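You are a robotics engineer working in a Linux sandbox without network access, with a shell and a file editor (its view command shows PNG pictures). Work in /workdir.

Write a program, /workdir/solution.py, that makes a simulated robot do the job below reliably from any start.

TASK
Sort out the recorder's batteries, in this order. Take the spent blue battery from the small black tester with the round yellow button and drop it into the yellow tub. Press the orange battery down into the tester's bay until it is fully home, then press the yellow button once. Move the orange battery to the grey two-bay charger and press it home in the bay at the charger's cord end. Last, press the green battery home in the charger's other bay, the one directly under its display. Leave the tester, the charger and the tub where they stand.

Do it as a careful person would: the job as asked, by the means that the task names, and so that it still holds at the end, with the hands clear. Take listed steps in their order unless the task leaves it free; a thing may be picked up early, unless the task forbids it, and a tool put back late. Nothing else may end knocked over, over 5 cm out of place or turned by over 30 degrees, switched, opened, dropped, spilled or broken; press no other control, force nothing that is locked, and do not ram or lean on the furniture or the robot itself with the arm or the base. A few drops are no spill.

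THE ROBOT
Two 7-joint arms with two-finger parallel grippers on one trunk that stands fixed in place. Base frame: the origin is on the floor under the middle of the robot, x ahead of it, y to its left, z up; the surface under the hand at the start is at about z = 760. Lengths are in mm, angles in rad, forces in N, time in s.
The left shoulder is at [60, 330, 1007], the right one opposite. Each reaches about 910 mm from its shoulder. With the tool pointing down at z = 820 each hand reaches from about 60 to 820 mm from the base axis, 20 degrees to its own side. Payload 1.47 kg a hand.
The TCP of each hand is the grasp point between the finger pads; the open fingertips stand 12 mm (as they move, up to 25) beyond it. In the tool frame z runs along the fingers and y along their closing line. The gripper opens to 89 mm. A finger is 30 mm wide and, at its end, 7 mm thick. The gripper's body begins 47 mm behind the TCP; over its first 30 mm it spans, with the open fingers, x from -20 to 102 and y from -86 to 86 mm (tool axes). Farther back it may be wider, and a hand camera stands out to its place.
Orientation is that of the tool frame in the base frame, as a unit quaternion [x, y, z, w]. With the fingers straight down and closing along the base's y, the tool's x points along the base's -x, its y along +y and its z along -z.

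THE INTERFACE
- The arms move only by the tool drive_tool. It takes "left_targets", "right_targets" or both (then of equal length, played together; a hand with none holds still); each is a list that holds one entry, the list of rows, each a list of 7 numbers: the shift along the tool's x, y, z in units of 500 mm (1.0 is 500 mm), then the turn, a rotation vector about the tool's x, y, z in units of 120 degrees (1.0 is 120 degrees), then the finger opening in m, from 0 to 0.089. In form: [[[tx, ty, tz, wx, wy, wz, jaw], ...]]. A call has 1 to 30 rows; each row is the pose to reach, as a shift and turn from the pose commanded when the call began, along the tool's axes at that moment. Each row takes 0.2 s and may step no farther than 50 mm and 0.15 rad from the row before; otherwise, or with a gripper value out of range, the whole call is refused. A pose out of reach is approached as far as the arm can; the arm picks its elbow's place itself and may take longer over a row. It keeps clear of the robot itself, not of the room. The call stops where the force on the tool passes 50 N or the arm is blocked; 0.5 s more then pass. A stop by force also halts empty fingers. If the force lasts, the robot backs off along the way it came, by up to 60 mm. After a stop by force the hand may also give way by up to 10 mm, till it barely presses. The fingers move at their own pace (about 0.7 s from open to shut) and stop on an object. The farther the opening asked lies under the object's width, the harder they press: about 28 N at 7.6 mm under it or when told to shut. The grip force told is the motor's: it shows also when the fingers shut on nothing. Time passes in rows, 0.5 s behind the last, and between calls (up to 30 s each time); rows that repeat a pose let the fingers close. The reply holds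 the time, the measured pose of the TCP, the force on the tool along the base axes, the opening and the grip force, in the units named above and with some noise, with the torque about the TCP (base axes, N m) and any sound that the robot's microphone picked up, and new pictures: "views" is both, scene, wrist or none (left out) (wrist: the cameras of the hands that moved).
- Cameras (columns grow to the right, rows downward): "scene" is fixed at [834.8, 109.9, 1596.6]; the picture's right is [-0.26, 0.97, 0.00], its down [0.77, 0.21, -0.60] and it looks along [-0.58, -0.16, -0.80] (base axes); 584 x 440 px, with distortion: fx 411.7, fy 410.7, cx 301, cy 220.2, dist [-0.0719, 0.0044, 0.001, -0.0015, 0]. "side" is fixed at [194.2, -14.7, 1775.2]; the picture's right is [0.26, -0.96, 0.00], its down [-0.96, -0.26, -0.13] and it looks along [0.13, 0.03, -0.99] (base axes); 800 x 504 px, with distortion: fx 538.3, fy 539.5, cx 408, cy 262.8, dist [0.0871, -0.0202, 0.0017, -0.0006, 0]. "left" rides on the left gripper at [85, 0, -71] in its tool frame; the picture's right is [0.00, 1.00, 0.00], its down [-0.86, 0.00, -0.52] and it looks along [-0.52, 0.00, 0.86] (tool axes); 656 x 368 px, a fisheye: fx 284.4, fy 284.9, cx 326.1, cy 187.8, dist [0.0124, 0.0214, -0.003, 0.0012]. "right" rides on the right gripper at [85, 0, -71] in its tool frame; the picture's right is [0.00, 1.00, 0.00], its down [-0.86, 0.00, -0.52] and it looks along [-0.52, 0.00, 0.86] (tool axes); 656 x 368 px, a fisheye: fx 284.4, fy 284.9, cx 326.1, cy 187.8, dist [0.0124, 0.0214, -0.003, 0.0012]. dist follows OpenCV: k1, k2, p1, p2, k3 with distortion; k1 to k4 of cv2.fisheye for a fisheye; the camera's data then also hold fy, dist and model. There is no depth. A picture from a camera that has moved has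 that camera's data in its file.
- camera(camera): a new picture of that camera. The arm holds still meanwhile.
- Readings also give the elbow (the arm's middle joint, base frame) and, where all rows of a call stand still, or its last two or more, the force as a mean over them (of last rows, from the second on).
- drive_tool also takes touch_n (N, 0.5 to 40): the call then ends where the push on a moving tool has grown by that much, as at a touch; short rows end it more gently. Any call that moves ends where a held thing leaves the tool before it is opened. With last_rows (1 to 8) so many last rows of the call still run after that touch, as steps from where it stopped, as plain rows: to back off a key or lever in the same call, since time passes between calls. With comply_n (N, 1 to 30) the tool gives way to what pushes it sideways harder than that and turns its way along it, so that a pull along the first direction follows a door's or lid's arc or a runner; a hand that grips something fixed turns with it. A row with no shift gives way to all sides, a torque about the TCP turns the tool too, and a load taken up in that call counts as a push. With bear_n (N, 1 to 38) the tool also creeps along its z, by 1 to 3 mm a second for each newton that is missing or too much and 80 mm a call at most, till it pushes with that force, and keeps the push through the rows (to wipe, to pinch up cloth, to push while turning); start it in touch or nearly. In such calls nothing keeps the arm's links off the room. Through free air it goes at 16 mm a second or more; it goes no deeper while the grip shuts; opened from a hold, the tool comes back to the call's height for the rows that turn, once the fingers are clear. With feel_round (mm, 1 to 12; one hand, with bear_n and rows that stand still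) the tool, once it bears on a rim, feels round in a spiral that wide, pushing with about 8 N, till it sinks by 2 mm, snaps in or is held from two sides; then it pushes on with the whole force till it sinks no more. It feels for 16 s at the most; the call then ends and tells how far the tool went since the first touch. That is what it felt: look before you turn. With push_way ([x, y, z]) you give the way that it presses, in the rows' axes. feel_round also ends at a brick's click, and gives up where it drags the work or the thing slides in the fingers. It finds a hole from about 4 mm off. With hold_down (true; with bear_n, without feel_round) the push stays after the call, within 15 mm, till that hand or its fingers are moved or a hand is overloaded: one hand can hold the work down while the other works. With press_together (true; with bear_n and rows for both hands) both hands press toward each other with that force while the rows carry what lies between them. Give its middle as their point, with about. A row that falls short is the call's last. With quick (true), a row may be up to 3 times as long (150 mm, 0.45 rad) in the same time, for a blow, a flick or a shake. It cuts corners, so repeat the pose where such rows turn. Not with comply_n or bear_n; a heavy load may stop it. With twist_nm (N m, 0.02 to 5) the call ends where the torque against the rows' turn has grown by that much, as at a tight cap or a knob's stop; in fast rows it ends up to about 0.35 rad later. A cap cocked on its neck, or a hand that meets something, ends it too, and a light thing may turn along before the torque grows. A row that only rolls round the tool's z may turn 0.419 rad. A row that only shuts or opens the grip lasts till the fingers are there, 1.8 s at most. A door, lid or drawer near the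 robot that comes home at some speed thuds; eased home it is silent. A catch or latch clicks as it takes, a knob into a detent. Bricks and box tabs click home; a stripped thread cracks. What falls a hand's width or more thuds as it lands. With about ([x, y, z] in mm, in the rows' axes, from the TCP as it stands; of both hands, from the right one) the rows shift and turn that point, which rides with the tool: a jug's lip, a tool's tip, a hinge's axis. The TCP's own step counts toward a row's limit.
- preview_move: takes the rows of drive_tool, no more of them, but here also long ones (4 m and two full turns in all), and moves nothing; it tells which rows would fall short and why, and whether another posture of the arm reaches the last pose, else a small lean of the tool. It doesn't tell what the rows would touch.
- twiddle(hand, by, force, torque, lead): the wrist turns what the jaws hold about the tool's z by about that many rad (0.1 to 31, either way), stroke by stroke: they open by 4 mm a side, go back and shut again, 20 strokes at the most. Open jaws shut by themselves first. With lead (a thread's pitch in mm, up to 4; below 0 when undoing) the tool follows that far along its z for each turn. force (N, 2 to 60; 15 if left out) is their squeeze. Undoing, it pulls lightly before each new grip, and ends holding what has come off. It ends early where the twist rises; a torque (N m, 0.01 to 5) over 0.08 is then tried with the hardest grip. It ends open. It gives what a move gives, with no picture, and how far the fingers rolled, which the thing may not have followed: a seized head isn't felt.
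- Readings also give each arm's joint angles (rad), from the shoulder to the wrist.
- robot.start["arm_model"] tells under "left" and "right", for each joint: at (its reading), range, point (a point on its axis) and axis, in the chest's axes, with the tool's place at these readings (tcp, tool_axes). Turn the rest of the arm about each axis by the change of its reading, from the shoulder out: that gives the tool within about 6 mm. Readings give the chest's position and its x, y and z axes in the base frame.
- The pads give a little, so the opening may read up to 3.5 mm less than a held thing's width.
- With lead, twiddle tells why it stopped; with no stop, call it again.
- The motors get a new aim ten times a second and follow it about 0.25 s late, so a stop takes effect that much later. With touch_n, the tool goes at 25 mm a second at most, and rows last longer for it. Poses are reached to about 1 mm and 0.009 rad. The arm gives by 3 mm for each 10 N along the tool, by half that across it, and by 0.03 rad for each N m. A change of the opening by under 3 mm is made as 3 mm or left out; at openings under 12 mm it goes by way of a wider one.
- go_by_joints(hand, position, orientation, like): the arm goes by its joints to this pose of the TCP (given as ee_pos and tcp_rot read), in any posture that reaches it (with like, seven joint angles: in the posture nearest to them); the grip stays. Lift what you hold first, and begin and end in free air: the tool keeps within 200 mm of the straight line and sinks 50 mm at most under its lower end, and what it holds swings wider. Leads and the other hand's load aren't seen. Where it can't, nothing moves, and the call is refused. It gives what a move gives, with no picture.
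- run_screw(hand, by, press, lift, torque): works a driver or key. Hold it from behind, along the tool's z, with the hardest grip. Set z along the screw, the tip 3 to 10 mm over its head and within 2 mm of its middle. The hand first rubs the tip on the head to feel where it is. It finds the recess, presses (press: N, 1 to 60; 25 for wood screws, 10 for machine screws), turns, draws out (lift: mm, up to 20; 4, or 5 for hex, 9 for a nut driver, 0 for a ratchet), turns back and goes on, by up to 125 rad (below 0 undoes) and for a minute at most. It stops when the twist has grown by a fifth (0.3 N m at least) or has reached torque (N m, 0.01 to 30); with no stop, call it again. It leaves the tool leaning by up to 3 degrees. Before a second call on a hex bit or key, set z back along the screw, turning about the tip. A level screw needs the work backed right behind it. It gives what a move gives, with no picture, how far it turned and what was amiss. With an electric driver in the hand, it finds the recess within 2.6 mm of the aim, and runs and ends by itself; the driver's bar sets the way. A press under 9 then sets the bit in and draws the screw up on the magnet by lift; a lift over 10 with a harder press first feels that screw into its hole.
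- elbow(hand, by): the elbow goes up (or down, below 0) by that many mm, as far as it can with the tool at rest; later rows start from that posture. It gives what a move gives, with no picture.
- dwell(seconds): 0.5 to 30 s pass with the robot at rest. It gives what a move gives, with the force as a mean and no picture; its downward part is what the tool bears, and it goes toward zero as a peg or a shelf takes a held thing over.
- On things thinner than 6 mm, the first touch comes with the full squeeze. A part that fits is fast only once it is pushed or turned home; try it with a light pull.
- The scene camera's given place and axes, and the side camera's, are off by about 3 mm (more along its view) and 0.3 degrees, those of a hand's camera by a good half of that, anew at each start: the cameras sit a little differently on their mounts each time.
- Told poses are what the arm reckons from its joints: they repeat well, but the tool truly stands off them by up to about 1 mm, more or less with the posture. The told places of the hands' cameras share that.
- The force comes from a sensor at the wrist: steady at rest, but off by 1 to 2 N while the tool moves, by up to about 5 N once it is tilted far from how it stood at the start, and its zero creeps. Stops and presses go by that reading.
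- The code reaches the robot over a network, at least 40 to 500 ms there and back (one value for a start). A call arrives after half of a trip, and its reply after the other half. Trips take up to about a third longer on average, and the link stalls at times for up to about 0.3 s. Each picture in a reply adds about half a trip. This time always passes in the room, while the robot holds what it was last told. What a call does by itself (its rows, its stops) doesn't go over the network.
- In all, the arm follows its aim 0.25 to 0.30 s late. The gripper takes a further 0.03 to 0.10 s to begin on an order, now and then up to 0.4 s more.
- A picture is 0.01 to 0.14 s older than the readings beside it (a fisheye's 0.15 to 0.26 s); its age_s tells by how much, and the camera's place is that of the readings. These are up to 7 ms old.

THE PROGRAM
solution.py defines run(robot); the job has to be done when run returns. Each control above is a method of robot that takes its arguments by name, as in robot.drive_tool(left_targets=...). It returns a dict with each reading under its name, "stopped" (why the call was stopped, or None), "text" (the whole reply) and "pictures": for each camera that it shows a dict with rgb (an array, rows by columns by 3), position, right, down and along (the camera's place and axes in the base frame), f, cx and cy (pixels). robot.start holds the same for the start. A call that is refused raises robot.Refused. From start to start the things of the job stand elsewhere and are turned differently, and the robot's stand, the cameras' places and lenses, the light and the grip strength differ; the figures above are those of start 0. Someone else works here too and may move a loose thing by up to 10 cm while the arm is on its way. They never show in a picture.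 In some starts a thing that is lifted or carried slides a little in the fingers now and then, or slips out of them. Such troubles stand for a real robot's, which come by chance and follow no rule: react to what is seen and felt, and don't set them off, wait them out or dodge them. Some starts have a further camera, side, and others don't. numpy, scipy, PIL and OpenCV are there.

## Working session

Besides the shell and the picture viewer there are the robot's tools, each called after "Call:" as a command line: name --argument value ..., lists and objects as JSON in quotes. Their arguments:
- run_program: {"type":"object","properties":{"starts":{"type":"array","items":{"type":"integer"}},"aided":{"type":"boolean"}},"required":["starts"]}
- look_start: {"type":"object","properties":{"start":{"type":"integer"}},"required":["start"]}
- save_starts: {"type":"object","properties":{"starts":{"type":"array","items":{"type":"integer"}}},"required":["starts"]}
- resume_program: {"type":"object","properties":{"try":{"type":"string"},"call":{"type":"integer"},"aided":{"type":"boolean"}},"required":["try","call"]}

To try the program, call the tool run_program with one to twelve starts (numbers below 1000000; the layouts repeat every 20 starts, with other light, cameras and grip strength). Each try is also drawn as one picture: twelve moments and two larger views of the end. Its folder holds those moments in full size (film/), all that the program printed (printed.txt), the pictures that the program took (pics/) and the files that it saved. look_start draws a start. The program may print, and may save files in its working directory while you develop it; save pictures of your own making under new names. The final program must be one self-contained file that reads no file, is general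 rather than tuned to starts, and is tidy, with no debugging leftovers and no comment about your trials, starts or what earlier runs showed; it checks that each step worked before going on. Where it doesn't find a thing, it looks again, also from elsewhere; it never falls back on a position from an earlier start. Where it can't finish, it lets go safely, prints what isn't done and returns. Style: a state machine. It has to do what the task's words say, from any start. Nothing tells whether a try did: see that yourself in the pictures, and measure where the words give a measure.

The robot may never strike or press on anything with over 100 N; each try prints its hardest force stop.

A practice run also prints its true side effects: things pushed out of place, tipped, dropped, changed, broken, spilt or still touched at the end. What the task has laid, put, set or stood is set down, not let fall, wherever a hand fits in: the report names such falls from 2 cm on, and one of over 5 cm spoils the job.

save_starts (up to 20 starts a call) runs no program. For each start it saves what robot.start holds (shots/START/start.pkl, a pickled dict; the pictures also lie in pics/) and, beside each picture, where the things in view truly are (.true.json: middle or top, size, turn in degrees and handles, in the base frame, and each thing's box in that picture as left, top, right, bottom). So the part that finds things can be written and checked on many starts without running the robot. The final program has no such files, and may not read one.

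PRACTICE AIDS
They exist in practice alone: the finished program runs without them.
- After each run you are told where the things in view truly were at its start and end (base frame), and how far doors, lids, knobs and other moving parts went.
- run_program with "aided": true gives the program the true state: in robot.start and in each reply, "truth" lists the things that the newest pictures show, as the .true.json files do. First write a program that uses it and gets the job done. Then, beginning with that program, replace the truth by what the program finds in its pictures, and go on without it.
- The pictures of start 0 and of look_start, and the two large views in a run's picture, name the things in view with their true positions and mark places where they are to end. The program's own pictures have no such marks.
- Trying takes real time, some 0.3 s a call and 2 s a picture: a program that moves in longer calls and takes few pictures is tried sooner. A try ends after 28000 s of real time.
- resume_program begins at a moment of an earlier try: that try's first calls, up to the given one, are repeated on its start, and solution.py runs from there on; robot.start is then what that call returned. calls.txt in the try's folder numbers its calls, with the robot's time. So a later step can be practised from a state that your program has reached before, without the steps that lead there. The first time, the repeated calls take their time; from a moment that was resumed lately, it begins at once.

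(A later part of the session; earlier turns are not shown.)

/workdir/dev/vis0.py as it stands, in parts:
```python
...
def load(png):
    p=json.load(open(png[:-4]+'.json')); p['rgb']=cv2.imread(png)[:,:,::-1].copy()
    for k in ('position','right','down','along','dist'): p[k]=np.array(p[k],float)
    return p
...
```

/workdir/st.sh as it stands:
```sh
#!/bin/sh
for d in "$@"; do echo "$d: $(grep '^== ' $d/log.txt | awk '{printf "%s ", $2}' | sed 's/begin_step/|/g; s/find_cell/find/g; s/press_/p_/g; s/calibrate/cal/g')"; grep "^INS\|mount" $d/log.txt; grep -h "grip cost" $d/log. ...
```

Call:
run_program --starts '[0,1,2,4,6,7,9,11]'

```text
start 0: the program ran to its end; ended at 357 s after 178 calls; force stops 0; side effects: none; picture: runs/017_start0/film.png
truly, at the start (base frame, mm): alkaline battery middle [519.0, -90.0, 779.0], turned 90.0 degrees; used battery tub middle [295.0, -41.0, 803.0], turned 96.0 degrees; rechargeable battery middle [438.0, -125.0, 767.0], turned 150.0 degrees; tester bay top [519.0, -90.0, 771.0], turned 90.0 degrees; test key middle [549.0, -69.0, 781.0], slid to -0.0 (shut 0.0, open 1.0); rear charger bay top [437.0, 48.0, 777.0], turned 94.0 degrees; rechargeable battery middle [585.0, 117.0, 767.0], turned -24.0 degrees; front charger bay top [459.0, 50.0, 777.0], turned 94.0 degrees; battery charger plug middle [287.0, 112.0, 828.0], turned 90.0 degrees; card backup drive plug middle [287.0, 208.0, 828.0], turned 90.0 degrees; battery charger cord middle [344.0, 81.0, 768.0]; card backup drive cord middle [350.0, 232.0, 768.0]; battery charger middle [465.0, 50.0, 773.0], turned 94.0 degrees; copy key middle [504.0, 248.0, 792.0], slid to -0.0 (shut 0.0, open 1.0); card backup drive middle [480.0, 250.0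, 776.0], turned 85.0 degrees; headphones middle [371.0, -250.0, 800.0], turned 90.0 degrees
truly, at the end (base frame, mm): alkaline battery middle [296.0, -44.0, 771.0], turned 129.0 degrees; used battery tub middle [295.0, -41.0, 803.0], turned 96.0 degrees; rechargeable battery middle [438.0, 48.0, 785.0], turned 94.0 degrees; tester bay top [518.0, -89.0, 771.0], turned 91.0 degrees; test key middle [547.0, -68.0, 781.0], slid to -0.0 (shut 0.0, open 1.0); rear charger bay top [437.0, 48.0, 777.0], turned 94.0 degrees; rechargeable battery middle [459.0, 50.0, 785.0], turned 94.0 degrees; front charger bay top [459.0, 50.0, 777.0], turned 94.0 degrees; card backup drive plug middle [287.0, 208.0, 828.0], turned 90.0 degrees; headphones middle [371.0, -250.0, 800.0], turned 90.0 degrees; card backup drive cord middle [350.0, 232.0, 768.0]; headphone cable middle [379.0, -470.0, 762.0]; copy key middle [504.0, 248.0, 792.0], slid to -0.0 (shut 0.0, open 1.0); battery charger plug middle [287.0, 112.0, 828.0], turned 90.0 degrees; card backup drive middle [480.0, 250.0, 776.0], turned 85.0 degrees; headphone plug middle [496.0, -540.0, 764.0], turned 90.0 degrees
truly, parts that move: test key slides from 0 (shut) to 1 (open) mm: -0 at the start, -0 to -0 on the way, -0 at the end; copy key slides from 0 (shut) to 1 (open) mm: -0 at the start, -0 to -0 on the way, -0 at the end
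The job is done.

start 1: the program ran to its end; ended at 389 s after 224 calls; force stops 0; side effects: none; picture: runs/017_start1/film.png
truly, at the start (base frame, mm): alkaline battery middle [519.0, -190.0, 779.0], turned 90.0 degrees; used battery tub middle [324.0, -133.0, 803.0], turned 103.0 degrees; rechargeable battery middle [421.0, -221.0, 767.0], turned 49.0 degrees; tester bay top [519.0, -190.0, 771.0], turned 90.0 degrees; test key middle [549.0, -169.0, 781.0], slid to -0.0 (shut 0.0, open 1.0); rear charger bay top [437.0, -52.0, 777.0], turned 94.0 degrees; rechargeable battery middle [524.0, 20.0, 767.0], turned 20.0 degrees; front charger bay top [459.0, -50.0, 777.0], turned 94.0 degrees; headphones middle [371.0, -350.0, 800.0], turned 90.0 degrees; card backup drive plug middle [287.0, 108.0, 828.0], turned 90.0 degrees; battery charger plug middle [287.0, 12.0, 828.0], turned 90.0 degrees; battery tester middle [540.0, -190.0, 770.0], turned 90.0 degrees; copy key middle [504.0, 148.0, 792.0], slid to -0.0 (shut 0.0, open 1.0); card backup drive cord middle [350.0, 132.0, 768.0]; card backup drive middle [480.0, 150.0, 776.0], turned 85.0 degrees; battery charger cord middle [344.0, -19.0, 768.0]
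truly, at the end (base frame, mm): alkaline battery middle [279.0, -200.0, 771.0], turned 109.0 degrees; used battery tub middle [282.0, -201.0, 803.0], turned 104.0 degrees; rechargeable battery middle [439.0, -51.0, 785.0], turned 94.0 degrees; tester bay top [523.0, -189.0, 771.0], turned 91.0 degrees; test key middle [552.0, -167.0, 781.0], slid to -0.0 (shut 0.0, open 1.0); rear charger bay top [438.0, -51.0, 777.0], turned 94.0 degrees; rechargeable battery middle [460.0, -50.0, 785.0], turned 94.0 degrees; front charger bay top [460.0, -50.0, 777.0], turned 94.0 degrees; headphones middle [371.0, -350.0, 800.0], turned 90.0 degrees; card backup drive plug middle [287.0, 108.0, 828.0], turned 90.0 degrees; card backup drive cord middle [350.0, 132.0, 768.0]; headphone cable middle [379.0, -569.0, 762.0]; copy key middle [504.0, 148.0, 792.0], slid to -0.0 (shut 0.0, open 1.0); card backup drive middle [480.0, 150.0, 776.0], turned 85.0 degrees; battery tester middle [544.0, -188.0, 770.0], turned 91.0 degrees; battery charger plug middle [287.0, 12.0, 828.0], turned 90.0 degrees
truly, parts that move: test key slides from 0 (shut) to 1 (open) mm: -0 at the start, -0 to -0 on the way, -0 at the end; copy key slides from 0 (shut) to 1 (open) mm: -0 at the start, -0 to -0 on the way, -0 at the end; power switch slides from 0 (shut) to 9 (open) mm: 0 at the start, 0 to 0 on the way, 0 at the end
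GRASP: the fingers missed the orange battery
The job is done.

start 2: the program ran to its end; ended at 363 s after 181 calls; force stops 0; side effects: none; picture: runs/017_start2/film.png
truly, at the start (base frame, mm): alkaline battery middle [469.0, -190.0, 779.0], turned 90.0 degrees; used battery tub middle [261.0, -136.0, 803.0], turned -121.0 degrees; rechargeable battery middle [390.0, -242.0, 767.0], turned -28.0 degrees; tester bay top [469.0, -190.0, 771.0], turned 90.0 degrees; test key middle [499.0, -169.0, 781.0], slid to -0.0 (shut 0.0, open 1.0); rear charger bay top [387.0, -52.0, 777.0], turned 94.0 degrees; rechargeable battery middle [469.0, 31.0, 767.0], turned -80.0 degrees; front charger bay top [409.0, -50.0, 777.0], turned 94.0 degrees; headphones middle [321.0, -350.0, 800.0], turned 90.0 degrees; copy key middle [454.0, 148.0, 792.0], slid to -0.0 (shut 0.0, open 1.0); battery charger middle [415.0, -50.0, 773.0], turned 94.0 degrees; battery charger plug middle [237.0, 12.0, 828.0], turned 90.0 degrees; card backup drive middle [430.0, 150.0, 776.0], turned 85.0 degrees; memory card middle [549.0, 67.0, 761.0], turned 102.0 degrees; card backup drive plug middle [237.0, 108.0, 828.0], turned 90.0 degrees; memory card middle [544.0, 128.0, 761.0], turned 81.0 degrees
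truly, at the end (base frame, mm): alkaline battery middle [262.0, -138.0, 771.0], turned 130.0 degrees; used battery tub middle [261.0, -136.0, 803.0], turned -121.0 degrees; rechargeable battery middle [387.0, -52.0, 785.0], turned 95.0 degrees; tester bay top [469.0, -190.0, 771.0], turned 90.0 degrees; test key middle [499.0, -169.0, 781.0], slid to -0.0 (shut 0.0, open 1.0); rear charger bay top [387.0, -52.0, 777.0], turned 94.0 degrees; rechargeable battery middle [410.0, -50.0, 785.0], turned 94.0 degrees; front charger bay top [409.0, -50.0, 777.0], turned 94.0 degrees; headphones middle [321.0, -350.0, 800.0], turned 90.0 degrees; card backup drive plug middle [237.0, 108.0, 828.0], turned 90.0 degrees; copy key middle [454.0, 148.0, 792.0], slid to -0.0 (shut 0.0, open 1.0); card backup drive middle [430.0, 150.0, 776.0], turned 85.0 degrees; card backup drive cord middle [300.0, 132.0, 768.0]; battery tester middle [490.0, -190.0, 770.0], turned 90.0 degrees; headphone cable middle [329.0, -570.0, 762.0]; battery tray middle [580.0, 250.0, 767.0], turned 90.0 degrees
truly, parts that move: test key slides from 0 (shut) to 1 (open) mm: -0 at the start, -0 to -0 on the way, -0 at the end; copy key slides from 0 (shut) to 1 (open) mm: -0 at the start, -0 to -0 on the way, -0 at the end; power switch slides from 0 (shut) to 9 (open) mm: 0 at the start, 0 to 0 on the way, 0 at the end
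The job is done.

start 4: the program ran to its end; ended at 481 s after 290 calls; force stops 0; side effects: none; picture: runs/017_start4/film.png
truly, at the start (base frame, mm): alkaline battery middle [469.0, -140.0, 779.0], turned 90.0 degrees; used battery tub middle [240.0, -134.0, 803.0], turned -40.0 degrees; rechargeable battery middle [350.0, -109.0, 767.0], turned 131.0 degrees; tester bay top [469.0, -140.0, 771.0], turned 90.0 degrees; test key middle [499.0, -119.0, 781.0], slid to -0.0 (shut 0.0, open 1.0); rear charger bay top [387.0, -2.0, 777.0], turned 94.0 degrees; rechargeable battery middle [456.0, 100.0, 767.0], turned -174.0 degrees; front charger bay top [409.0, 0.0, 777.0], turned 94.0 degrees; battery charger plug middle [237.0, 62.0, 828.0], turned 90.0 degrees; card backup drive plug middle [237.0, 158.0, 828.0], turned 90.0 degrees; battery charger middle [415.0, 0.0, 773.0], turned 94.0 degrees; copy key middle [454.0, 198.0, 792.0], slid to -0.0 (shut 0.0, open 1.0); battery charger cord middle [294.0, 31.0, 768.0]; card backup drive middle [430.0, 200.0, 776.0], turned 85.0 degrees; card backup drive cord middle [300.0, 182.0, 768.0]; memory card middle [549.0, 117.0, 761.0], turned 102.0 degrees
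truly, at the end (base frame, mm): alkaline battery middle [239.0, -131.0, 771.0], turned 130.0 degrees; used battery tub middle [239.0, -132.0, 803.0], turned -40.0 degrees; rechargeable battery middle [389.0, -1.0, 785.0], turned 94.0 degrees; tester bay top [470.0, -136.0, 771.0], turned 89.0 degrees; test key middle [500.0, -116.0, 781.0], slid to -0.0 (shut 0.0, open 1.0); rear charger bay top [389.0, -1.0, 777.0], turned 94.0 degrees; rechargeable battery middle [411.0, 0.0, 785.0], turned 94.0 degrees; front charger bay top [411.0, 0.0, 777.0], turned 94.0 degrees; headphones middle [321.0, -300.0, 800.0], turned 90.0 degrees; card backup drive plug middle [237.0, 158.0, 828.0], turned 90.0 degrees; copy key middle [454.0, 198.0, 792.0], slid to -0.0 (shut 0.0, open 1.0); card backup drive middle [430.0, 200.0, 776.0], turned 85.0 degrees; card backup drive cord middle [300.0, 182.0, 768.0]; headphone cable middle [329.0, -519.0, 762.0]; battery charger plug middle [237.0, 62.0, 828.0], turned 90.0 degrees; battery tray middle [580.0, 300.0, 767.0], turned 90.0 degrees
truly, parts that move: test key slides from 0 (shut) to 1 (open) mm: -0 at the start, -0 to -0 on the way, -0 at the end; copy key slides from 0 (shut) to 1 (open) mm: -0 at the start, -0 to -0 on the way, -0 at the end
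The job is done.

start 6: the program ran to its end; ended at 408 s after 184 calls; force stops 0; side effects: none; picture: runs/017_start6/film.png
truly, at the start (base frame, mm): alkaline battery middle [519.0, -190.0, 779.0], turned 90.0 degrees; used battery tub middle [300.0, -127.0, 803.0], turned -77.0 degrees; rechargeable battery middle [394.0, -212.0, 767.0], turned 1.0 degrees; tester bay top [519.0, -190.0, 771.0], turned 90.0 degrees; test key middle [549.0, -169.0, 781.0], slid to -0.0 (shut 0.0, open 1.0); rear charger bay top [437.0, -52.0, 777.0], turned 94.0 degrees; rechargeable battery middle [486.0, 61.0, 767.0], turned -97.0 degrees; front charger bay top [459.0, -50.0, 777.0], turned 94.0 degrees; battery charger plug middle [287.0, 12.0, 828.0], turned 90.0 degrees; card backup drive plug middle [287.0, 108.0, 828.0], turned 90.0 degrees; headphones middle [371.0, -350.0, 800.0], turned 90.0 degrees; battery charger cord middle [344.0, -19.0, 768.0]; card backup drive cord middle [350.0, 132.0, 768.0]; battery charger middle [465.0, -50.0, 773.0], turned 94.0 degrees; copy key middle [504.0, 148.0, 792.0], slid to -0.0 (shut 0.0, open 1.0); card backup drive middle [480.0, 150.0, 776.0], turned 85.0 degrees
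truly, at the end (base frame, mm): alkaline battery middle [309.0, -137.0, 771.0], turned 129.0 degrees; used battery tub middle [300.0, -127.0, 803.0], turned -77.0 degrees; rechargeable battery middle [438.0, -51.0, 785.0], turned 94.0 degrees; tester bay top [519.0, -189.0, 771.0], turned 91.0 degrees; test key middle [549.0, -168.0, 781.0], slid to -0.0 (shut 0.0, open 1.0); rear charger bay top [438.0, -52.0, 777.0], turned 94.0 degrees; rechargeable battery middle [461.0, -49.0, 785.0], turned 94.0 degrees; front charger bay top [460.0, -50.0, 777.0], turned 94.0 degrees; headphones middle [371.0, -350.0, 800.0], turned 90.0 degrees; card backup drive plug middle [287.0, 108.0, 828.0], turned 90.0 degrees; card backup drive cord middle [350.0, 132.0, 768.0]; headphone cable middle [379.0, -569.0, 762.0]; copy key middle [504.0, 148.0, 792.0], slid to -0.0 (shut 0.0, open 1.0); card backup drive middle [480.0, 150.0, 776.0], turned 85.0 degrees; battery tester middle [540.0, -189.0, 770.0], turned 91.0 degrees; battery charger plug middle [287.0, 12.0, 828.0], turned 90.0 degrees
truly, parts that move: test key slides from 0 (shut) to 1 (open) mm: -0 at the start, -0 to -0 on the way, -0 at the end; copy key slides from 0 (shut) to 1 (open) mm: -0 at the start, -0 to -0 on the way, -0 at the end; power switch slides from 0 (shut) to 9 (open) mm: 0 at the start, 0 to 0 on the way, 0 at the end
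The job is done.

start 7: the program ran to its end; ended at 97 s after 52 calls; force stops 0; side effects: none; picture: runs/017_start7/film.png
truly, at the start (base frame, mm): alkaline battery middle [569.0, -90.0, 779.0], turned 90.0 degrees; used battery tub middle [372.0, -52.0, 803.0], turned 110.0 degrees; rechargeable battery middle [462.0, -57.0, 767.0], turned 89.0 degrees; tester bay top [569.0, -90.0, 771.0], turned 90.0 degrees; test key middle [599.0, -69.0, 781.0], slid to -0.0 (shut 0.0, open 1.0); rear charger bay top [487.0, 48.0, 777.0], turned 94.0 degrees; rechargeable battery middle [701.0, 217.0, 767.0], turned 33.0 degrees; front charger bay top [509.0, 50.0, 777.0], turned 94.0 degrees; card backup drive plug middle [337.0, 208.0, 828.0], turned 90.0 degrees; battery charger plug middle [337.0, 112.0, 828.0], turned 90.0 degrees; headphones middle [421.0, -250.0, 800.0], turned 90.0 degrees; card backup drive cord middle [400.0, 232.0, 768.0]; copy key middle [554.0, 248.0, 792.0], slid to -0.0 (shut 0.0, open 1.0); battery charger cord middle [394.0, 81.0, 768.0]; card backup drive middle [530.0, 250.0, 776.0], turned 85.0 degrees; battery charger middle [515.0, 50.0, 773.0], turned 94.0 degrees
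truly, at the end (base frame, mm): alkaline battery middle [569.0, -90.0, 779.0], turned 90.0 degrees; used battery tub middle [372.0, -52.0, 803.0], turned 110.0 degrees; rechargeable battery middle [462.0, -57.0, 767.0], turned 89.0 degrees; tester bay top [569.0, -90.0, 771.0], turned 90.0 degrees; test key middle [599.0, -69.0, 781.0], slid to -0.0 (shut 0.0, open 1.0); rear charger bay top [487.0, 48.0, 777.0], turned 94.0 degrees; rechargeable battery middle [701.0, 217.0, 767.0], turned 33.0 degrees; front charger bay top [509.0, 50.0, 777.0], turned 94.0 degrees; card backup drive plug middle [337.0, 208.0, 828.0], turned 90.0 degrees; headphones middle [421.0, -250.0, 800.0], turned 90.0 degrees; card backup drive cord middle [400.0, 232.0, 768.0]; battery charger plug middle [337.0, 112.0, 828.0], turned 90.0 degrees; headphone cable middle [429.0, -469.0, 762.0]; card backup drive middle [530.0, 250.0, 776.0], turned 85.0 degrees; copy key middle [554.0, 248.0, 792.0], slid to -0.0 (shut 0.0, open 1.0); battery charger cord middle [394.0, 81.0, 768.0]
truly, parts that move: test key slides from 0 (shut) to 1 (open) mm: -0 at the start, -0 to -0 on the way, -0 at the end; copy key slides from 0 (shut) to 1 (open) mm: -0 at the start, -0 to -0 on the way, -0 at the end
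CALIBRATE: the right arm fell short
CALIBRATE: the right arm fell short
CALIBRATE: the right arm fell short
CALIBRATE: the right arm fell short
CALIBRATE: the right arm fell short
CALIBRATE: the right arm fell short
CALIBRATE: the right arm fell short
CALIBRATE: the right arm fell short
CALIBRATE: the right arm fell short
CALIBRATE: the right arm fell short
CALIBRATE: the right arm fell short
CALIBRATE: the right arm fell short
CALIBRATE: the right arm fell short
CALIBRATE: the right arm fell short
CALIBRATE: the right arm fell short
CALIBRATE: the right arm fell short
Not done: drop the blue battery into the tub.
Not done: press the orange battery home in the tester.
Not done: press the yellow button once.
Not done: press the orange battery home at the cord end.
Not done: press the green battery home under the display.

start 9: the program ran to its end; ended at 344 s after 178 calls; force stops 0; side effects: none; picture: runs/017_start9/film.png
truly, at the start (base frame, mm): alkaline battery middle [519.0, -90.0, 779.0], turned 90.0 degrees; used battery tub middle [295.0, -24.0, 803.0], turned -62.0 degrees; rechargeable battery middle [424.0, -41.0, 767.0], turned 72.0 degrees; tester bay top [519.0, -90.0, 771.0], turned 90.0 degrees; test key middle [549.0, -69.0, 781.0], slid to -0.0 (shut 0.0, open 1.0); rear charger bay top [437.0, 48.0, 777.0], turned 94.0 degrees; rechargeable battery middle [609.0, 95.0, 767.0], turned -83.0 degrees; front charger bay top [459.0, 50.0, 777.0], turned 94.0 degrees; battery charger plug middle [287.0, 112.0, 828.0], turned 90.0 degrees; card backup drive plug middle [287.0, 208.0, 828.0], turned 90.0 degrees; headphones middle [371.0, -250.0, 800.0], turned 90.0 degrees; battery charger cord middle [344.0, 81.0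, 768.0]; battery tester middle [540.0, -90.0, 770.0], turned 90.0 degrees; battery charger middle [465.0, 50.0, 773.0], turned 94.0 degrees; card backup drive cord middle [350.0, 232.0, 768.0]; copy key middle [504.0, 248.0, 792.0], slid to -0.0 (shut 0.0, open 1.0)
truly, at the end (base frame, mm): alkaline battery middle [293.0, -22.0, 771.0], turned 129.0 degrees; used battery tub middle [295.0, -24.0, 803.0], turned -62.0 degrees; rechargeable battery middle [439.0, 48.0, 785.0], turned 94.0 degrees; tester bay top [520.0, -89.0, 771.0], turned 91.0 degrees; test key middle [549.0, -67.0, 781.0], slid to -0.0 (shut 0.0, open 1.0); rear charger bay top [438.0, 48.0, 777.0], turned 94.0 degrees; rechargeable battery middle [460.0, 49.0, 785.0], turned 94.0 degrees; front charger bay top [460.0, 49.0, 777.0], turned 94.0 degrees; card backup drive plug middle [287.0, 208.0, 828.0], turned 90.0 degrees; headphones middle [371.0, -250.0, 800.0], turned 90.0 degrees; card backup drive cord middle [350.0, 232.0, 768.0]; headphone cable middle [379.0, -470.0, 762.0]; copy key middle [504.0, 248.0, 792.0], slid to -0.0 (shut 0.0, open 1.0); battery charger plug middle [287.0, 112.0, 828.0], turned 90.0 degrees; card backup drive middle [480.0, 250.0, 776.0], turned 85.0 degrees; headphone plug middle [496.0, -540.0, 764.0], turned 90.0 degrees
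truly, parts that move: test key slides from 0 (shut) to 1 (open) mm: -0 at the start, -0 to -0 on the way, -0 at the end; copy key slides from 0 (shut) to 1 (open) mm: -0 at the start, -0 to -0 on the way, -0 at the end
The job is done.

start 11: the program ran to its end; ended at 298 s after 174 calls; force stops 0; side effects: none; picture: runs/017_start11/film.png
truly, at the start (base frame, mm): alkaline battery middle [519.0, -140.0, 779.0], turned 90.0 degrees; used battery tub middle [287.0, -161.0, 803.0], turned 91.0 degrees; rechargeable battery middle [394.0, -139.0, 767.0], turned 102.0 degrees; tester bay top [519.0, -140.0, 771.0], turned 90.0 degrees; test key middle [549.0, -119.0, 781.0], slid to -0.0 (shut 0.0, open 1.0); rear charger bay top [437.0, -2.0, 777.0], turned 94.0 degrees; rechargeable battery middle [548.0, 120.0, 767.0], turned 21.0 degrees; front charger bay top [459.0, 0.0, 777.0], turned 94.0 degrees; battery charger plug middle [287.0, 62.0, 828.0], turned 90.0 degrees; card backup drive plug middle [287.0, 158.0, 828.0], turned 90.0 degrees; headphones middle [371.0, -300.0, 800.0], turned 90.0 degrees; battery charger cord middle [344.0, 31.0, 768.0]; battery charger middle [465.0, 0.0, 773.0], turned 94.0 degrees; card backup drive cord middle [350.0, 182.0, 768.0]; copy key middle [504.0, 198.0, 792.0], slid to -0.0 (shut 0.0, open 1.0); card backup drive middle [480.0, 200.0, 776.0], turned 85.0 degrees
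truly, at the end (base frame, mm): alkaline battery middle [287.0, -163.0, 771.0], turned 129.0 degrees; used battery tub middle [287.0, -161.0, 803.0], turned 91.0 degrees; rechargeable battery middle [438.0, -2.0, 785.0], turned 94.0 degrees; tester bay top [520.0, -142.0, 771.0], turned 91.0 degrees; test key middle [550.0, -121.0, 781.0], slid to -0.0 (shut 0.0, open 1.0); rear charger bay top [438.0, -2.0, 777.0], turned 94.0 degrees; rechargeable battery middle [459.0, 0.0, 785.0], turned 94.0 degrees; front charger bay top [460.0, 0.0, 777.0], turned 94.0 degrees; headphones middle [371.0, -300.0, 800.0], turned 90.0 degrees; card backup drive plug middle [287.0, 158.0, 828.0], turned 90.0 degrees; card backup drive cord middle [350.0, 182.0, 768.0]; headphone cable middle [379.0, -519.0, 762.0]; copy key middle [504.0, 198.0, 792.0], slid to -0.0 (shut 0.0, open 1.0); card backup drive middle [480.0, 200.0, 776.0], turned 85.0 degrees; battery charger plug middle [287.0, 62.0, 828.0], turned 90.0 degrees; headphone plug middle [496.0, -590.0, 764.0], turned 90.0 degrees
truly, parts that move: test key slides from 0 (shut) to 1 (open) mm: -0 at the start, -0 to -0 on the way, -0 at the end; copy key slides from 0 (shut) to 1 (open) mm: -0 at the start, -0 to -0 on the way, -0 at the end
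The job is done.
```

```bash
cd /workdir; ./st.sh runs/017_* | grep -v mount | cut -c1-330; echo; head -50 runs/017_start7/log.txt | cut -c1-260
```

```text
runs/017_start0: survey cal cal cal | find aim aim grasp drop check_tub | find aim aim grasp insert find p_home | p_key | find aim aim grasp insert find p_home | find aim aim grasp insert find p_home | final_check 
INS right orang tester u 0.13 v 0.50 w 3.79 heldu 0.25 touched True
INS right orang charger u 0.16 v 0.40 w -0.60 heldu -0.02 touched False
INS left green charger u 0.03 v -0.26 w 2.66 heldu 0.17 touched True
runs/017_start1: survey cal cal cal | find aim aim grasp drop check_tub | find aim aim grasp insert find p_home | p_key | find aim aim grasp recover find aim aim grasp set_aside find aim aim grasp insert find p_home | find aim find aim find aim aim grasp insert find p_home | final_check 
INS right orang tester u -0.68 v -0.19 w 3.22 heldu -0.11 touched True
INS right orang charger u 0.45 v 0.31 w 3.79 heldu 0.23 touched True
INS right green charger u -0.58 v -0.45 w 4.61 heldu -0.22 touched True
   grip cost 46.1 [ 519.2 -187.9  806. ] turn 0 lean 0 off [ 0.   0.  27.7] open 22 rest True direct False 0.4s
   grip cost 46.1 [ 519.1 -188.   806. ] turn 0 lean 0 off [ 0.   0.  27.7] open 22 rest True direct False 0.2s
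   grip cost 81.6 [ 523.8 -197.5  808.3] turn 0 lean 0 off [10.   0.  29.9] open 32 rest True direct False 0.2s
   grip cost 81.6 [ 523.6 -197.6  808.3] turn 0 lean 0 off [10.   0.  29.9] open 32 rest True direct False 0.2s
   grip cost 3.0 [522.7  26.7 789.5] turn 90 lean 0 off [ 6.   0.  20.8] open 62 rest False direct True 0.3s
   grip cost 3.0 [522.9  27.1 789.2] turn 90 lean 0 off [ 6.   0.  20.8] open 62 rest False direct True 0.2s
   grip cost 3.0 [522.7  27.  789.8] turn 90 lean 0 off [ 6.   0.  20.8] open 62 rest False direct True 0.2s
   grip cost 3.0 [522.3  26.8 791.4] turn 90 lean 0 off [ 6.   0.  20.8] open 62 rest False direct True 0.2s
runs/017_start11: survey cal cal cal | find aim aim grasp drop check_tub | find aim aim grasp insert find p_home | p_key | find aim aim grasp insert find p_home | find aim aim grasp insert find p_home | final_check 
INS right orang tester u -0.15 v -1.34 w 4.57 heldu -0.47 touched True
INS right orang charger u 0.13 v 0.14 w -1.14 heldu -0.29 touched False
INS left green charger u -0.01 v 0.00 w 1.68 heldu 0.77 touched True
runs/017_start2: survey cal cal cal | find aim aim grasp drop check_tub | find aim aim grasp insert find p_home | p_key | find aim aim grasp insert find p_home | find aim aim aim grasp insert find p_home | final_check 
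INS right orang tester u -0.38 v -0.34 w 4.05 heldu -0.13 touched True
INS right orang charger u 0.29 v -0.06 w -0.44 heldu 0.03 touched False
INS right green charger u 0.48 v 0.15 w 6.56 heldu -0.27 touched True
   grip cost 6.3 [475.1  31.9 790.8] turn 90 lean 0 off [ 6.   0.  20.8] open 57 rest False direct True 0.2s
   grip cost 7.1 [479.1  32.3 788.8] turn 90 lean 0.2 off [ 6.   0.  20.8] open 57 rest False direct True 0.2s
   grip cost 7.1 [478.9  32.1 786.4] turn 90 lean 0.2 off [ 6.   0.  20.8] open 57 rest False direct True 0.2s
runs/017_start4: survey cal cal cal cal cal cal | find aim aim grasp drop check_tub | find aim aim grasp insert find p_home | p_key | find aim aim aim grasp insert find p_home | find aim aim grasp insert find p_home | final_check 
INS right orang tester u 0.32 v 0.34 w 9.38 heldu -1.01 touched True
INS right orang tester u 0.62 v 0.14 w 9.05 heldu -1.01 touched True
INS right orang tester u -0.37 v -0.51 w 8.94 heldu -1.01 touched True
INS right orang tester u -0.08 v -0.21 w 9.08 heldu -1.01 touched True
INS right orang tester u 2.07 v -0.01 w 8.98 heldu -1.01 touched True
INS right orang tester u -2.43 v -0.37 w 0.37 heldu -1.01 touched True
INS right orang charger u -0.11 v 0.30 w 8.66 heldu 0.00 touched True
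INS right orang charger u 0.10 v -0.03 w 8.64 heldu 0.00 touched True
INS right orang charger u -1.12 v -0.04 w 8.45 heldu 0.00 touched True
INS right orang charger u 0.21 v 0.58 w 8.66 heldu 0.00 touched True
INS right orang charger u 1.74 v -0.70 w 8.44 heldu 0.00 touched True
INS right orang charger u -1.48 v 0.75 w -0.55 heldu 0.00 touched False
INS left green charger u -0.23 v -0.20 w 2.34 heldu -0.20 touched True
   grip cost 46.1 [ 469.6 -135.7  806. ] turn 0 lean 0 off [ 0.   0.  27.7] open 22 rest True direct False 0.2s
   grip cost 1.8 [457.   96.7 789.2] turn 90 lean 0.2 off [ 0.   0.  20.8] open 62 rest False direct True 0.2s
   grip cost 1.9 [457.2  96.6 788. ] turn 90 lean 0.2 off [ 0.   0.  20.8] open 62 rest False direct True 0.2s
runs/017_start6: survey cal cal cal | find aim aim grasp drop check_tub | find aim aim grasp insert find p_home | p_key | find aim aim grasp insert find p_home | find aim aim aim grasp insert find p_home | final_check 
INS right orang tester u 0.09 v -0.47 w 4.51 heldu 0.23 touched True
INS right orang charger u -0.45 v -0.17 w 8.38 heldu 0.31 touched True
INS right orang charger u 0.54 v -0.22 w -0.40 heldu 0.31 touched False
INS right green charger u 0.15 v -0.14 w 1.72 heldu 0.31 touched True
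   grip cost 20.8 [487.4  61.3 789. ] turn 90 lean 0 off [ 0.   0.  20.8] open 57 rest False direct True 0.2s
   grip cost 15.5 [495.4  59.9 788.5] turn 90 lean 0.4 off [ 0.   0.  20.8] open 57 rest False direct True 0.2s
   grip cost 16.5 [494.7  60.3 788. ] turn 90 lean 0.4 off [ 0.   0.  20.8] open 57 rest False direct True 0.3s
runs/017_start7: survey cal recover survey cal recover survey cal recover survey cal recover survey cal recover survey cal recover survey cal recover survey cal recover survey cal recover survey cal recover survey cal recover survey cal recover survey cal recover survey cal recover survey cal recover survey cal recover give_up 
runs/017_start9: survey cal cal cal | find aim aim grasp drop check_tub | find aim aim grasp insert find p_home | p_key | find aim aim grasp insert find p_home | find aim aim grasp insert find p_home | final_check 
INS right orang tester u -0.12 v -0.07 w 3.25 heldu 0.53 touched True
INS right orang charger u -0.36 v 0.51 w -1.09 heldu 0.67 touched False
INS left green charger u -0.12 v -0.88 w 2.69 heldu 0.19 touched True

== survey t=0 right todo=5
   l 12 zmax 1059 to [ 379.6  261.4 1054.8] h-90 l0.00 err [-0.2  0.5 -0.3] w88.8 q7 -1.1  
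   l 12 zmax 1054 to [ 330.  350. 1050.] h0 l0.00 err [ 0.6 -0.8 -0.2] w88.8 q7 0.1  
   see charger 450 1.4s [508.8  49.3 787.7] 93.8 s1.23 u0.90; [521.1 251.8 787.1] 97.6 s0.83 u0.40;
   see charger 450 0.7s [514.9  45.8 787.9] 93.8 s1.23 u0.98; [573.8 -92.8 788.9] 59.1 s1.17 u0.38;
   see charger 450 0.8s [515.3  47.  786.4] 93.9 s1.25 u0.98; [496.3  61.3 786. ] -60.6 s0.56 u0.33;
   see charger 450 2.3s [518.8  51.9 787.9] 93.9 s1.21 u1.00; [537.  246.2 786.9] 90.1 s0.50 u0.43;
   r 12 zmax 1082 to [ 377.8 -265.6 1066.5] h-90 l0.00 err [ 0.4  0.5 -0.5] w88.8 q7 -3.1  
   r 12 zmax 1065 to [ 330. -350. 1050.] h-0 l0.00 err [46.3 82.5 16.2] w88.8 q7 -3.1   right hand out of reach, approached as far as the arm can: row 1 (row 1: the arm would meet the robot's body; short by 7.0 mm and 0.105 rad)
   r 18 zmax 1066 to [ 353.1 -308.8 1058.1] h136 l-0.00 err [ 1.2 -0.6 -0.1] w88.8 q7 -1.1  
   r 18 zmax 1058 to [ 330. -350. 1050.] h0 l0.00 err [-0.4  0.2  0. ] w88.8 q7 0.8  
   l 9 zmax 1043 to [410.8  85.1 990. ] h-20 l0.45 err [-1.5 -1.   0.6] w88.8 q7 0.4  
   look
   see charger 450 3.5s [515.8  53.4 786.6] 94.0 s1.23 u1.00; [535.3 256.  787.1] 85.0 s0.46 u0.48;
   l 3 zmax 962 to [455.8  75.3 905. ] h-20 l0.25 err [-0.5  0.2 -0.3] w88.8 q7 0.3  
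   look
   see charger 110.0 1.9s [515.2  52.9 786.3] 94.2 s1.22 u1.00; [515.2  52.9 786.3] 94.2 s1.22 u1.00;
   see tester 450 2.3s [584.3 -91.  781.4] 90.1 s1.20 u1.00; [331.  287.4 780.8] -11.5 s0.27 u0.19;
   see tester 450 0.6s [591.4 -94.  780.2] 90.4 s0.83 u1.00; [496.3  62.7 781.7] 92.5 s0.19 u0.62;
   see tester 450 0.4s [590.5 -93.2 781.5] 91.1 s1.07 u1.00; [369.8  91.5 781.1] -61.7 s0.10 u0.38;
   see tester 450 1.0s [594.  -88.4 780.3] 89.7 s1.18 u1.00; [ 490.2 -293.1  780.7] 42.8 s0.18 u0.56;
   l 10 zmax 1050 to [ 330.  350. 1050.] h0 l0.00 err [-0.3  0.2 -1.4] w88.8 q7 0.1  
   r 10 zmax 1036 to [ 524.3 -112.8  905. ] h20 l0.25 err [0.4 1.1 0.5] w88.8 q7 0.9  
   look
   see tester 110.0 0.5s [588.5 -87.4 781. ] 89.7 s1.18 u1.00; [588.5 -87.4 781.1] 89.7 s1.18 u1.00;
   see tub 450 0.5s [364.1 -53.7 845. ] 4.0 s0.68 u0.67; [364.2 -53.6 845. ] -4.0 s0.70 u0.62;
   see tub 450 0.3s [372.6 -55.1 845. ] 2.0 s1.05 u0.96; [372.6 -55.2 845.1] 4.0 s1.03 u0.96;
   see tub 450 0.3s [373.6 -55.4 844.6] -6.0 s0.95 u0.92; [373.6 -55.2 844.8] -2.0 s0.94 u0.92;
   see tub 450 0.5s [375.5 -50.  844.1] 6.0 s1.13 u0.92; [375.5 -50.  844.1] -8.0 s1.13 u0.92;
   r 11 zmax 906 to [343.5   5.5 905. ] h-60 l0.25 err [0.1 0.2 0.9] w88.8 q7 2.5  
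   look
   see tub 110.0 0.1s [373.6 -50.9 845.5] 4.0 s0.91 u1.00; [373.6 -50.9 845.3] 8.0 s0.91 u1.00;
== calibrate t=45 right todo=5
   r 5 zmax 906 to [482.8  93.8 905. ] h-52 l0.10 err [-12.4  -8.3   0. ] w88.8 q7 2.4   right hand out of reach, approached as far as the arm can: row 5 (row 5: joint 1 at its end (1 is at the shoulder); short by 15.0 mm and 0.017 rad)
== recover t=48 right todo=5
== survey t=50 right todo=5
== calibrate t=50 right todo=5
   r 1 zmax 905 to [482.8  93.8 905. ] h-52 l0.10 err [-10.4  -9.1  -0.2] w88.8 q7 2.4   right hand out of reach, approached as far as the arm can: row 1 (row 1: joint 1 at its end (1 is at the shoulder); short by 14.0 mm and 0.017 rad)
== recover t=51 right todo=5
== survey t=53 right todo=5
== calibrate t=53 right todo=5
   r 1 zmax 905 to [482.8  93.8 905. ] h-52 l0.10 err [-9.4 -8.4  0.6] w88.8 q7 2.4   right hand out of reach, approached as far as the arm can: row 1 (row 1: joint 1 at its end (1 is at the shoulder); short by 12.0 mm and 0.017 rad)
== recover t=54 right todo=5
== survey t=56 right todo=5
== calibrate t=56 right todo=5
   r 1 zmax 905 to [482.8  93.8 905. ] h-52 l0.10 err [-8.2 -8.5  0.2] w88.8 q7 2.4   right hand out of reach, approached as far as the arm can: row 1 (row 1: joint 1 at its end (1 is at the shoulder); short by 12.0 mm and 0.017 rad)
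== recover t=57 right todo=5
== survey t=59 right todo=5
== calibrate t=59 right todo=5
   r 1 zmax 905 to [482.8  93.8 905. ] h-52 l0.10 err [-8.3 -8.5  0.3] w88.8 q7 2.4   right hand out of reach, approached as far as the arm can: row 1 (row 1: joint 1 at its end (1 is at the shoulder); short by 12.0 mm and 0.017 rad)
```

```bash
cd /workdir; grep -v "^   look" runs/017_start4/log.txt | awk '/== calibrate/{f=1} /== begin_step/{exit} f' | cut -c1-200; python - <<'E'
import pickle,numpy as np,glob
for n in range(20):
    s=pickle.load(open(f'/workdir/shots/{n}/start.pkl','rb'))
    print(n,np.round(s['right_joint angles'],1),np.round(s['left_joint angles'],1),np.round(s['right_ee_pos']),np.round(s['left_ee_pos']))
print(np.round(s['arm_model']['right']['range'],2).tolist(),np.round(s['arm_model']['left']['range'],2).tolist())
E
```

```text
== calibrate t=28 right todo=5
   r 6 zmax 906 to [379.6  42.7 905. ] h-48 l0.10 err [ 1.3  0.2 -0.7] w88.7 q7 1.9  
   r 1 zmax 870 to [379.6  42.7 870. ] h-48 l0.10 err [-0.4 -0.4  0.6] w88.7 q7 2.0  
   see charger 30 0.6s [417.3  -0.1 787.8] 94.0 s1.19 u1.00; [417.3  -0.1 787.8] 94.0 s1.19 u1.00;
   r 2 zmax 905 to [376.8  44.9 905. ] h-48 l0.10 err [ 0.3 -0.3 -0.5] w88.7 q7 1.9  
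   r 12 zmax 930 to [368.  -40.2 930. ] h43 l0.25 err [-0.8 -0.3  0.4] w88.7 q7 -0.1  
   see charger 30 0.3s [414.7   3.8 788.6] 94.1 s1.20 u1.00; [414.7   3.8 788.5] 94.1 s1.20 u1.00;
   r 12 zmax 928 to [451.6 -33.7 905. ] h135 l0.10 err [ 0.4  0.4 -0.5] w88.7 q7 -1.8  
   r 1 zmax 870 to [451.6 -33.7 870. ] h135 l0.10 err [0.5 0.3 1.2] w88.7 q7 -1.8  
   see charger 30 0.3s [410.8   7.6 788.2] 94.0 s1.18 u0.86; [411.3   0.2 788.1] 94.0 s0.88 u1.00;
   r 2 zmax 905 to [454.  -36.4 905. ] h135 l0.10 err [ 0.1  0.1 -0.4] w88.7 q7 -1.8  
   r 12 zmax 905 to [381.5 -27.6 905. ] h43 l0.00 err [-0.3  0.1  0.8] w88.7 q7 -0.0  
   r 2 zmax 888 to [381.5 -27.6 870. ] h43 l0.00 err [0.5 0.5 0.4] w88.7 q7 0.0  
   see charger 30 0.3s [414.6   3.3 787.6] 94.0 s1.19 u1.00; [414.6   3.3 787.6] 94.0 s1.19 u1.00;
   mount [-0.3  2.7  2.3  0.9  0.1 -0.1] 2.29
   r 2 zmax 905 to [381.8 -27.4 905. ] h43 l-0.00 err [-0.3 -0.1 -1. ] w88.7 q7 0.0  
   r 2 zmax 905 to [365.6 -37.7 905. ] h40 l0.25 err [ 0.7 -0.3  1. ] w88.7 q7 0.0  
   see charger 110.0 0.5s [414.6   3.5 788.7] 94.0 s1.20 u1.00; [414.6   3.5 788.6] 94.0 s1.20 u1.00;
== calibrate t=56 right todo=5
   r 12 zmax 905 to [379.7  42.8 905. ] h-48 l0.10 err [-0.3  0.2 -0.6] w88.7 q7 1.9  
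   r 1 zmax 870 to [379.7  42.8 870. ] h-48 l0.10 err [0.7 0.7 0.7] w88.7 q7 1.9  
   see charger 30 0.4s [417.2   0.1 788. ] 94.0 s1.20 u1.00; [417.2   0.1 788. ] 94.0 s1.20 u1.00;
   r 2 zmax 905 to [377.5  45.6 905. ] h-48 l0.10 err [ 0.2 -0.4  0. ] w88.7 q7 1.9  
   r 12 zmax 930 to [368.1 -40.2 930. ] h43 l0.25 err [-0.  -0.1  0.4] w88.7 q7 -0.1  
   see charger 30 0.3s [414.6   3.7 788.4] 94.0 s1.20 u1.00; [414.6   3.7 788.5] 94.0 s1.20 u1.00;
   r 12 zmax 928 to [451.7 -33.7 905. ] h135 l0.10 err [ 0.2 -0.   0.2] w88.7 q7 -1.8  
   r 2 zmax 888 to [451.7 -33.7 870. ] h135 l0.10 err [ 0.1 -0.5 -0.1] w88.7 q7 -1.8  
   see charger 30 0.4s [410.7   6.2 788.1] 94.0 s1.19 u0.83; [411.2   0.2 788.1] 94.0 s0.88 u0.98;
   r 2 zmax 905 to [454.1 -36.8 905. ] h135 l0.10 err [0.4 0.2 0.1] w88.7 q7 -1.8  
   r 12 zmax 905 to [381.5 -27.6 905. ] h43 l0.00 err [-0.6  0.1  0. ] w88.7 q7 0.0  
   r 2 zmax 888 to [381.5 -27.6 870. ] h43 l0.00 err [ 0.3 -0.2  0.5] w88.7 q7 0.0  
   see charger 30 0.4s [414.    2.7 786.8] 94.1 s1.19 u1.00; [414.    2.7 786.7] 94.1 s1.19 u1.00;
   mount [ 0.1  2.3  2.  -0.   0.1  0. ] 2.03
   r 2 zmax 905 to [382.  -27.9 905. ] h43 l-0.00 err [-0.2  0.5 -0.4] w88.7 q7 -0.0  
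   r 2 zmax 905 to [365.  -38.4 905. ] h40 l0.25 err [ 0.9  0.4 -0.1] w88.7 q7 0.1  
   see charger 110.0 0.5s [414.5   3.4 788.5] 94.1 s1.20 u1.00; [414.5   3.4 788.5] 94.1 s1.20 u1.00;
== calibrate t=86 right todo=5
   r 12 zmax 905 to [379.6  42.7 905. ] h-48 l0.10 err [ 0.3 -0.4  0.6] w88.7 q7 1.9  
   r 2 zmax 888 to [379.6  42.7 870. ] h-48 l0.10 err [-0.5  0.3 -0.7] w88.7 q7 1.9  
   see charger 30 0.4s [417.4   0.1 788. ] 94.0 s1.20 u1.00; [417.4   0.1 788. ] 94.0 s1.20 u1.00;
   r 2 zmax 905 to [376.6  45.  905. ] h-48 l0.09 err [-0.5 -0.3  0.1] w88.7 q7 1.9  
   r 12 zmax 930 to [368.  -40.3 930. ] h43 l0.25 err [0.3 0.5 0.9] w88.7 q7 -0.0  
   see charger 30 0.4s [414.4   3.9 788.6] 94.1 s1.20 u1.00; [414.4   3.9 788.6] 94.1 s1.20 u1.00;
   r 12 zmax 929 to [451.5 -33.7 905. ] h135 l0.10 err [ 0.6 -0.5 -0.6] w88.7 q7 -1.8  
   r 1 zmax 870 to [451.5 -33.7 870. ] h135 l0.10 err [0.7 0.8 0.1] w88.7 q7 -1.8  
   see charger 30 0.4s [410.8   7.1 788.3] 94.0 s1.18 u0.86; [411.3   0.3 788.2] 94.1 s0.85 u0.98;
   r 2 zmax 905 to [454.1 -35.7 905. ] h135 l0.09 err [-0.3 -0.7  0.2] w88.7 q7 -1.8  
   r 12 zmax 905 to [381.4 -27.6 905. ] h43 l0.00 err [-0.   0.8 -0.1] w88.7 q7 -0.0  
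   r 1 zmax 870 to [381.4 -27.6 870. ] h43 l0.00 err [0.4 0.1 0.1] w88.7 q7 0.0  
   see charger 30 0.3s [414.4   3.1 787.5] 94.1 s1.19 u1.00; [414.4   3.1 787.5] 94.1 s1.19 u1.00;
   mount [-0.1  2.5  2.3  0.8  0.3  0.1] 2.23
   r 2 zmax 905 to [381.4 -27.6 905. ] h43 l-0.00 err [-0.3 -0.2 -0.2] w88.7 q7 0.0  
   r 2 zmax 905 to [365.4 -38.  905. ] h40 l0.25 err [ 0.6  0.2 -0.1] w88.7 q7 0.1  
   see charger 110.0 0.4s [414.4   3.3 788.4] 94.1 s1.20 u1.00; [414.4   3.3 788.4] 94.1 s1.20 u1.00;
== calibrate t=116 right todo=5
   r 12 zmax 905 to [379.6  42.6 905. ] h-48 l0.10 err [ 0.3 -0.1  0.5] w88.7 q7 1.8  
   r 2 zmax 888 to [379.6  42.6 870. ] h-48 l0.10 err [0.1 0.2 0.2] w88.7 q7 1.8  
   see charger 30 0.4s [417.1   0.1 787.9] 94.0 s1.19 u1.00; [417.1   0.1 788. ] 94.0 s1.19 u1.00;
   r 2 zmax 905 to [377.4  45.2 905. ] h-48 l0.10 err [-0.8 -0.2  0.1] w88.7 q7 1.8  
   r 12 zmax 930 to [367.9 -40.4 930. ] h43 l0.25 err [ 0.4 -0.2  0. ] w88.7 q7 0.0  
   see charger 30 0.8s [414.5   3.8 788.7] 94.1 s1.20 u1.00; [414.5   3.8 788.6] 94.1 s1.20 u1.00;
   r 12 zmax 928 to [451.5 -33.9 905. ] h135 l0.10 err [-0.5  0.6 -0.6] w88.7 q7 -1.9  
   r 1 zmax 870 to [451.5 -33.9 870. ] h135 l0.10 err [0.2 0.3 0.8] w88.7 q7 -1.9  
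   see charger 30 0.4s [411.    5.8 788.3] 94.0 s1.19 u0.83; [411.4   0.2 788.2] 94.0 s0.86 u0.98;
   r 2 zmax 905 to [453.6 -36.2 905. ] h135 l0.10 err [ 0.1 -0.7 -0.7] w88.7 q7 -1.9  
   r 12 zmax 905 to [381.4 -27.7 905. ] h43 l0.00 err [0.4 1.  0.1] w88.7 q7 0.0  
   r 2 zmax 888 to [381.4 -27.7 870. ] h43 l0.00 err [ 0.3 -0.1  0.4] w88.7 q7 0.0  
   see charger 30 0.3s [414.3   3.1 787.4] 94.0 s1.19 u1.00; [414.3   3.1 787.4] 94.0 s1.19 u1.00;
   mount [0.1 2.2 2.2 0.1 0.3 0.2] 1.71
== calibrate t=141 right todo=5
   r 2 zmax 905 to [381.6 -28.  905. ] h43 l0.00 err [-0.1 -0.6 -0.8] w88.7 q7 0.0  
   r 11 zmax 1050 to [ 330. -350. 1050.] h0 l0.00 err [ 1.  -0.5  0.2] w88.7 q7 0.3  
   l 18 zmax 1042 to [450.9  40.5 905. ] h-134 l0.10 err [0.6 0.7 0.1] w88.7 q7 -1.8  
   l 2 zmax 888 to [450.9  40.5 870. ] h-134 l0.10 err [-0.4  0.2 -0.6] w88.7 q7 -1.8  
   see charger 30 0.3s [415.1   1.1 785.3] 93.9 s0.87 u0.95; [415.1   1.1 785.4] 93.9 s0.87 u0.95;
   l 2 zmax 905 to [452.9  43.2 905. ] h-134 l0.10 err [ 0.  -0.1 -0.4] w88.7 q7 -1.8  
   l 12 zmax 930 to [367.5  46.3 930. ] h-43 l0.25 err [-0.1  0.7  1.1] w88.7 q7 -0.1  
   see charger 30 0.4s [415.    0.  785.5] 94.0 s1.22 u1.00; [415.    0.  785.5] 94.0 s1.22 u1.00;
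   l 12 zmax 929 to [380.  -36.4 905. ] h49 l0.10 err [ 1.1 -0.3 -0.4] w88.7 q7 1.9  
   l 1 zmax 870 to [380.  -36.4 870. ] h49 l0.10 err [-0.8  0.2 -0.3] w88.7 q7 1.9  
   see charger 30 0.3s [415.8  -0.3 785.3] 94.0 s1.20 u1.00; [415.8  -0.3 785.3] 94.0 s1.20 u1.00;
   l 2 zmax 905 to [376.8 -38.8 905. ] h49 l0.10 err [-0.3  0.6 -0.3] w88.7 q7 1.9  
   l 12 zmax 905 to [381.2  33.6 905. ] h-43 l0.00 err [-0.3 -0.5  0.3] w88.7 q7 -0.0  
   l 2 zmax 888 to [381.2  33.6 870. ] h-43 l0.00 err [ 0.1  0.4 -0.6] w88.7 q7 0.0  
   see charger 30 0.2s [414.6   0.2 785.4] 94.1 s1.21 u1.00; [414.6   0.2 785.4] 94.1 s1.21 u1.00;
   mount [-0.7  0.4 -1.6  0.1 -0.1 -0. ] 0.10
== calibrate t=171 left todo=5
0 [ 1.1 -0.5 -0.4  2.  -0.2  1.7 -2.4] [ 0.7 -0.4 -0.1  2.1 -0.1  1.4 -2.5] [ 350. -175. 1146.] [ 366.  139. 1082.]
1 [-1.1 -0.6  0.8  2.1  0.5  1.5  2.7] [ 0.8 -0.2 -0.1  1.8 -0.   1.6 -2.5] [ 429. -318. 1069.] [ 384.   79. 1136.]
2 [-1.  -0.7  0.6  2.2  0.4  1.6  2.6] [ 0.4  0.1  0.3  1.4 -0.   1.6 -2.5] [ 369. -361. 1097.] [ 462.   20. 1122.]
3 [ 1.1 -0.7 -0.4  2.  -0.3  1.8 -2.4] [ 0.7 -0.4 -0.1  2.1 -0.   1.5 -2.5] [ 322. -223. 1166.] [ 368.  136. 1089.]
4 [ 1.1 -0.6 -0.4  2.  -0.2  1.7 -2.4] [ 0.7 -0.2 -0.1  2.  -0.   1.4 -2.5] [ 342. -191. 1140.] [ 384.   74. 1071.]
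5 [ 1.3 -0.8 -0.7  2.2 -0.5  1.6 -2.4] [ 0.6 -0.2  0.1  1.9  0.   1.4 -2.5] [ 384. -257. 1074.] [ 387.   58. 1071.]
6 [ 1.1 -0.7 -0.4  2.  -0.3  1.7 -2.4] [ 0.6 -0.3  0.2  1.8  0.   1.6 -2.3] [ 329. -212. 1147.] [ 318.   37. 1147.]
7 [ 1.4 -0.5 -0.8  2.  -0.3  1.5 -2.4] [ 1.2 -0.3 -0.7  2.  -0.2  1.4 -2.5] [ 426. -181. 1083.] [ 429.  173. 1060.]
8 [ 1.  -0.4 -0.3  2.  -0.1  1.5 -2.4] [ 1.4 -0.5 -0.8  2.  -0.3  1.5 -2.5] [ 368. -135. 1106.] [ 420.  194. 1088.]
9 [ 1.6 -0.4 -1.   1.9 -0.4  1.4 -2.5] [ 1.1 -0.4 -0.4  2.1 -0.2  1.5 -2.4] [ 459. -190. 1069.] [ 371.  123. 1085.]
10 [ 1.3 -0.7 -0.7  2.1 -0.4  1.6 -2.4] [ 0.7 -0.3 -0.1  1.9 -0.   1.6 -2.5] [ 396. -240. 1091.] [ 377.  106. 1131.]
11 [ 1.3 -0.7 -0.7  2.1 -0.4  1.7 -2.4] [ 0.8 -0.2 -0.1  1.9 -0.   1.5 -2.4] [ 385. -257. 1111.] [ 384.   74. 1097.]
12 [ 1.1 -0.5 -0.4  1.9 -0.2  1.7 -2.4] [ 0.9 -0.3 -0.3  2.1 -0.1  1.4 -2.5] [ 350. -177. 1154.] [ 374.  116. 1077.]
13 [ 1.1 -0.7 -0.4  2.1 -0.3  1.8 -2.4] [ 0.7 -0.1  0.1  1.8  0.   1.5 -2.4] [ 317. -231. 1149.] [ 390.   40. 1101.]
14 [ 1.3 -0.9 -0.6  2.  -0.5  1.8 -2.4] [ 0.6 -0.2  0.3  1.8  0.1  1.6 -2.3] [ 349. -305. 1138.] [ 320.   24. 1143.]
15 [ 1.3 -0.8 -0.7  2.1 -0.5  1.6 -2.4] [ 0.7 -0.3 -0.1  2.1 -0.   1.4 -2.5] [ 383. -260. 1089.] [ 375.  110. 1069.]
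16 [ 1.1 -0.6 -0.4  2.1 -0.3  1.6 -2.4] [ 0.6 -0.2  0.   1.9  0.   1.4 -2.5] [ 337. -200. 1114.] [ 384.   74. 1091.]
17 [ 1.4 -0.6 -0.8  2.1 -0.4  1.6 -2.4] [ 0.6 -0.1 -0.1  1.9 -0.   1.3 -2.6] [ 403. -228. 1087.] [ 449.  110. 1056.]
18 [ 1.  -0.4 -0.3  1.9 -0.1  1.6 -2.5] [ 0.8 -0.4 -0.2  2.  -0.1  1.5 -2.5] [ 365. -141. 1147.] [ 371.  124. 1103.]
19 [ 1.1 -0.7 -0.4  2.  -0.3  1.8 -2.4] [ 0.8 -0.3  0.1  1.7  0.   1.7 -2.3] [ 326. -217. 1160.] [ 318.   42. 1166.]
[[-3.05, 3.05], [-2.02, 2.06], [-3.05, 3.05], [-0.05, 3.16], [-3.05, 3.05], [-1.66, 3.11], [-3.05, 3.05]] [[-3.05, 3.05], [-2.02, 2.06], [-3.05, 3.05], [-0.05, 3.16], [-3.05, 3.05], [-1.66, 3.11], [-3.05, 3.05]]
```

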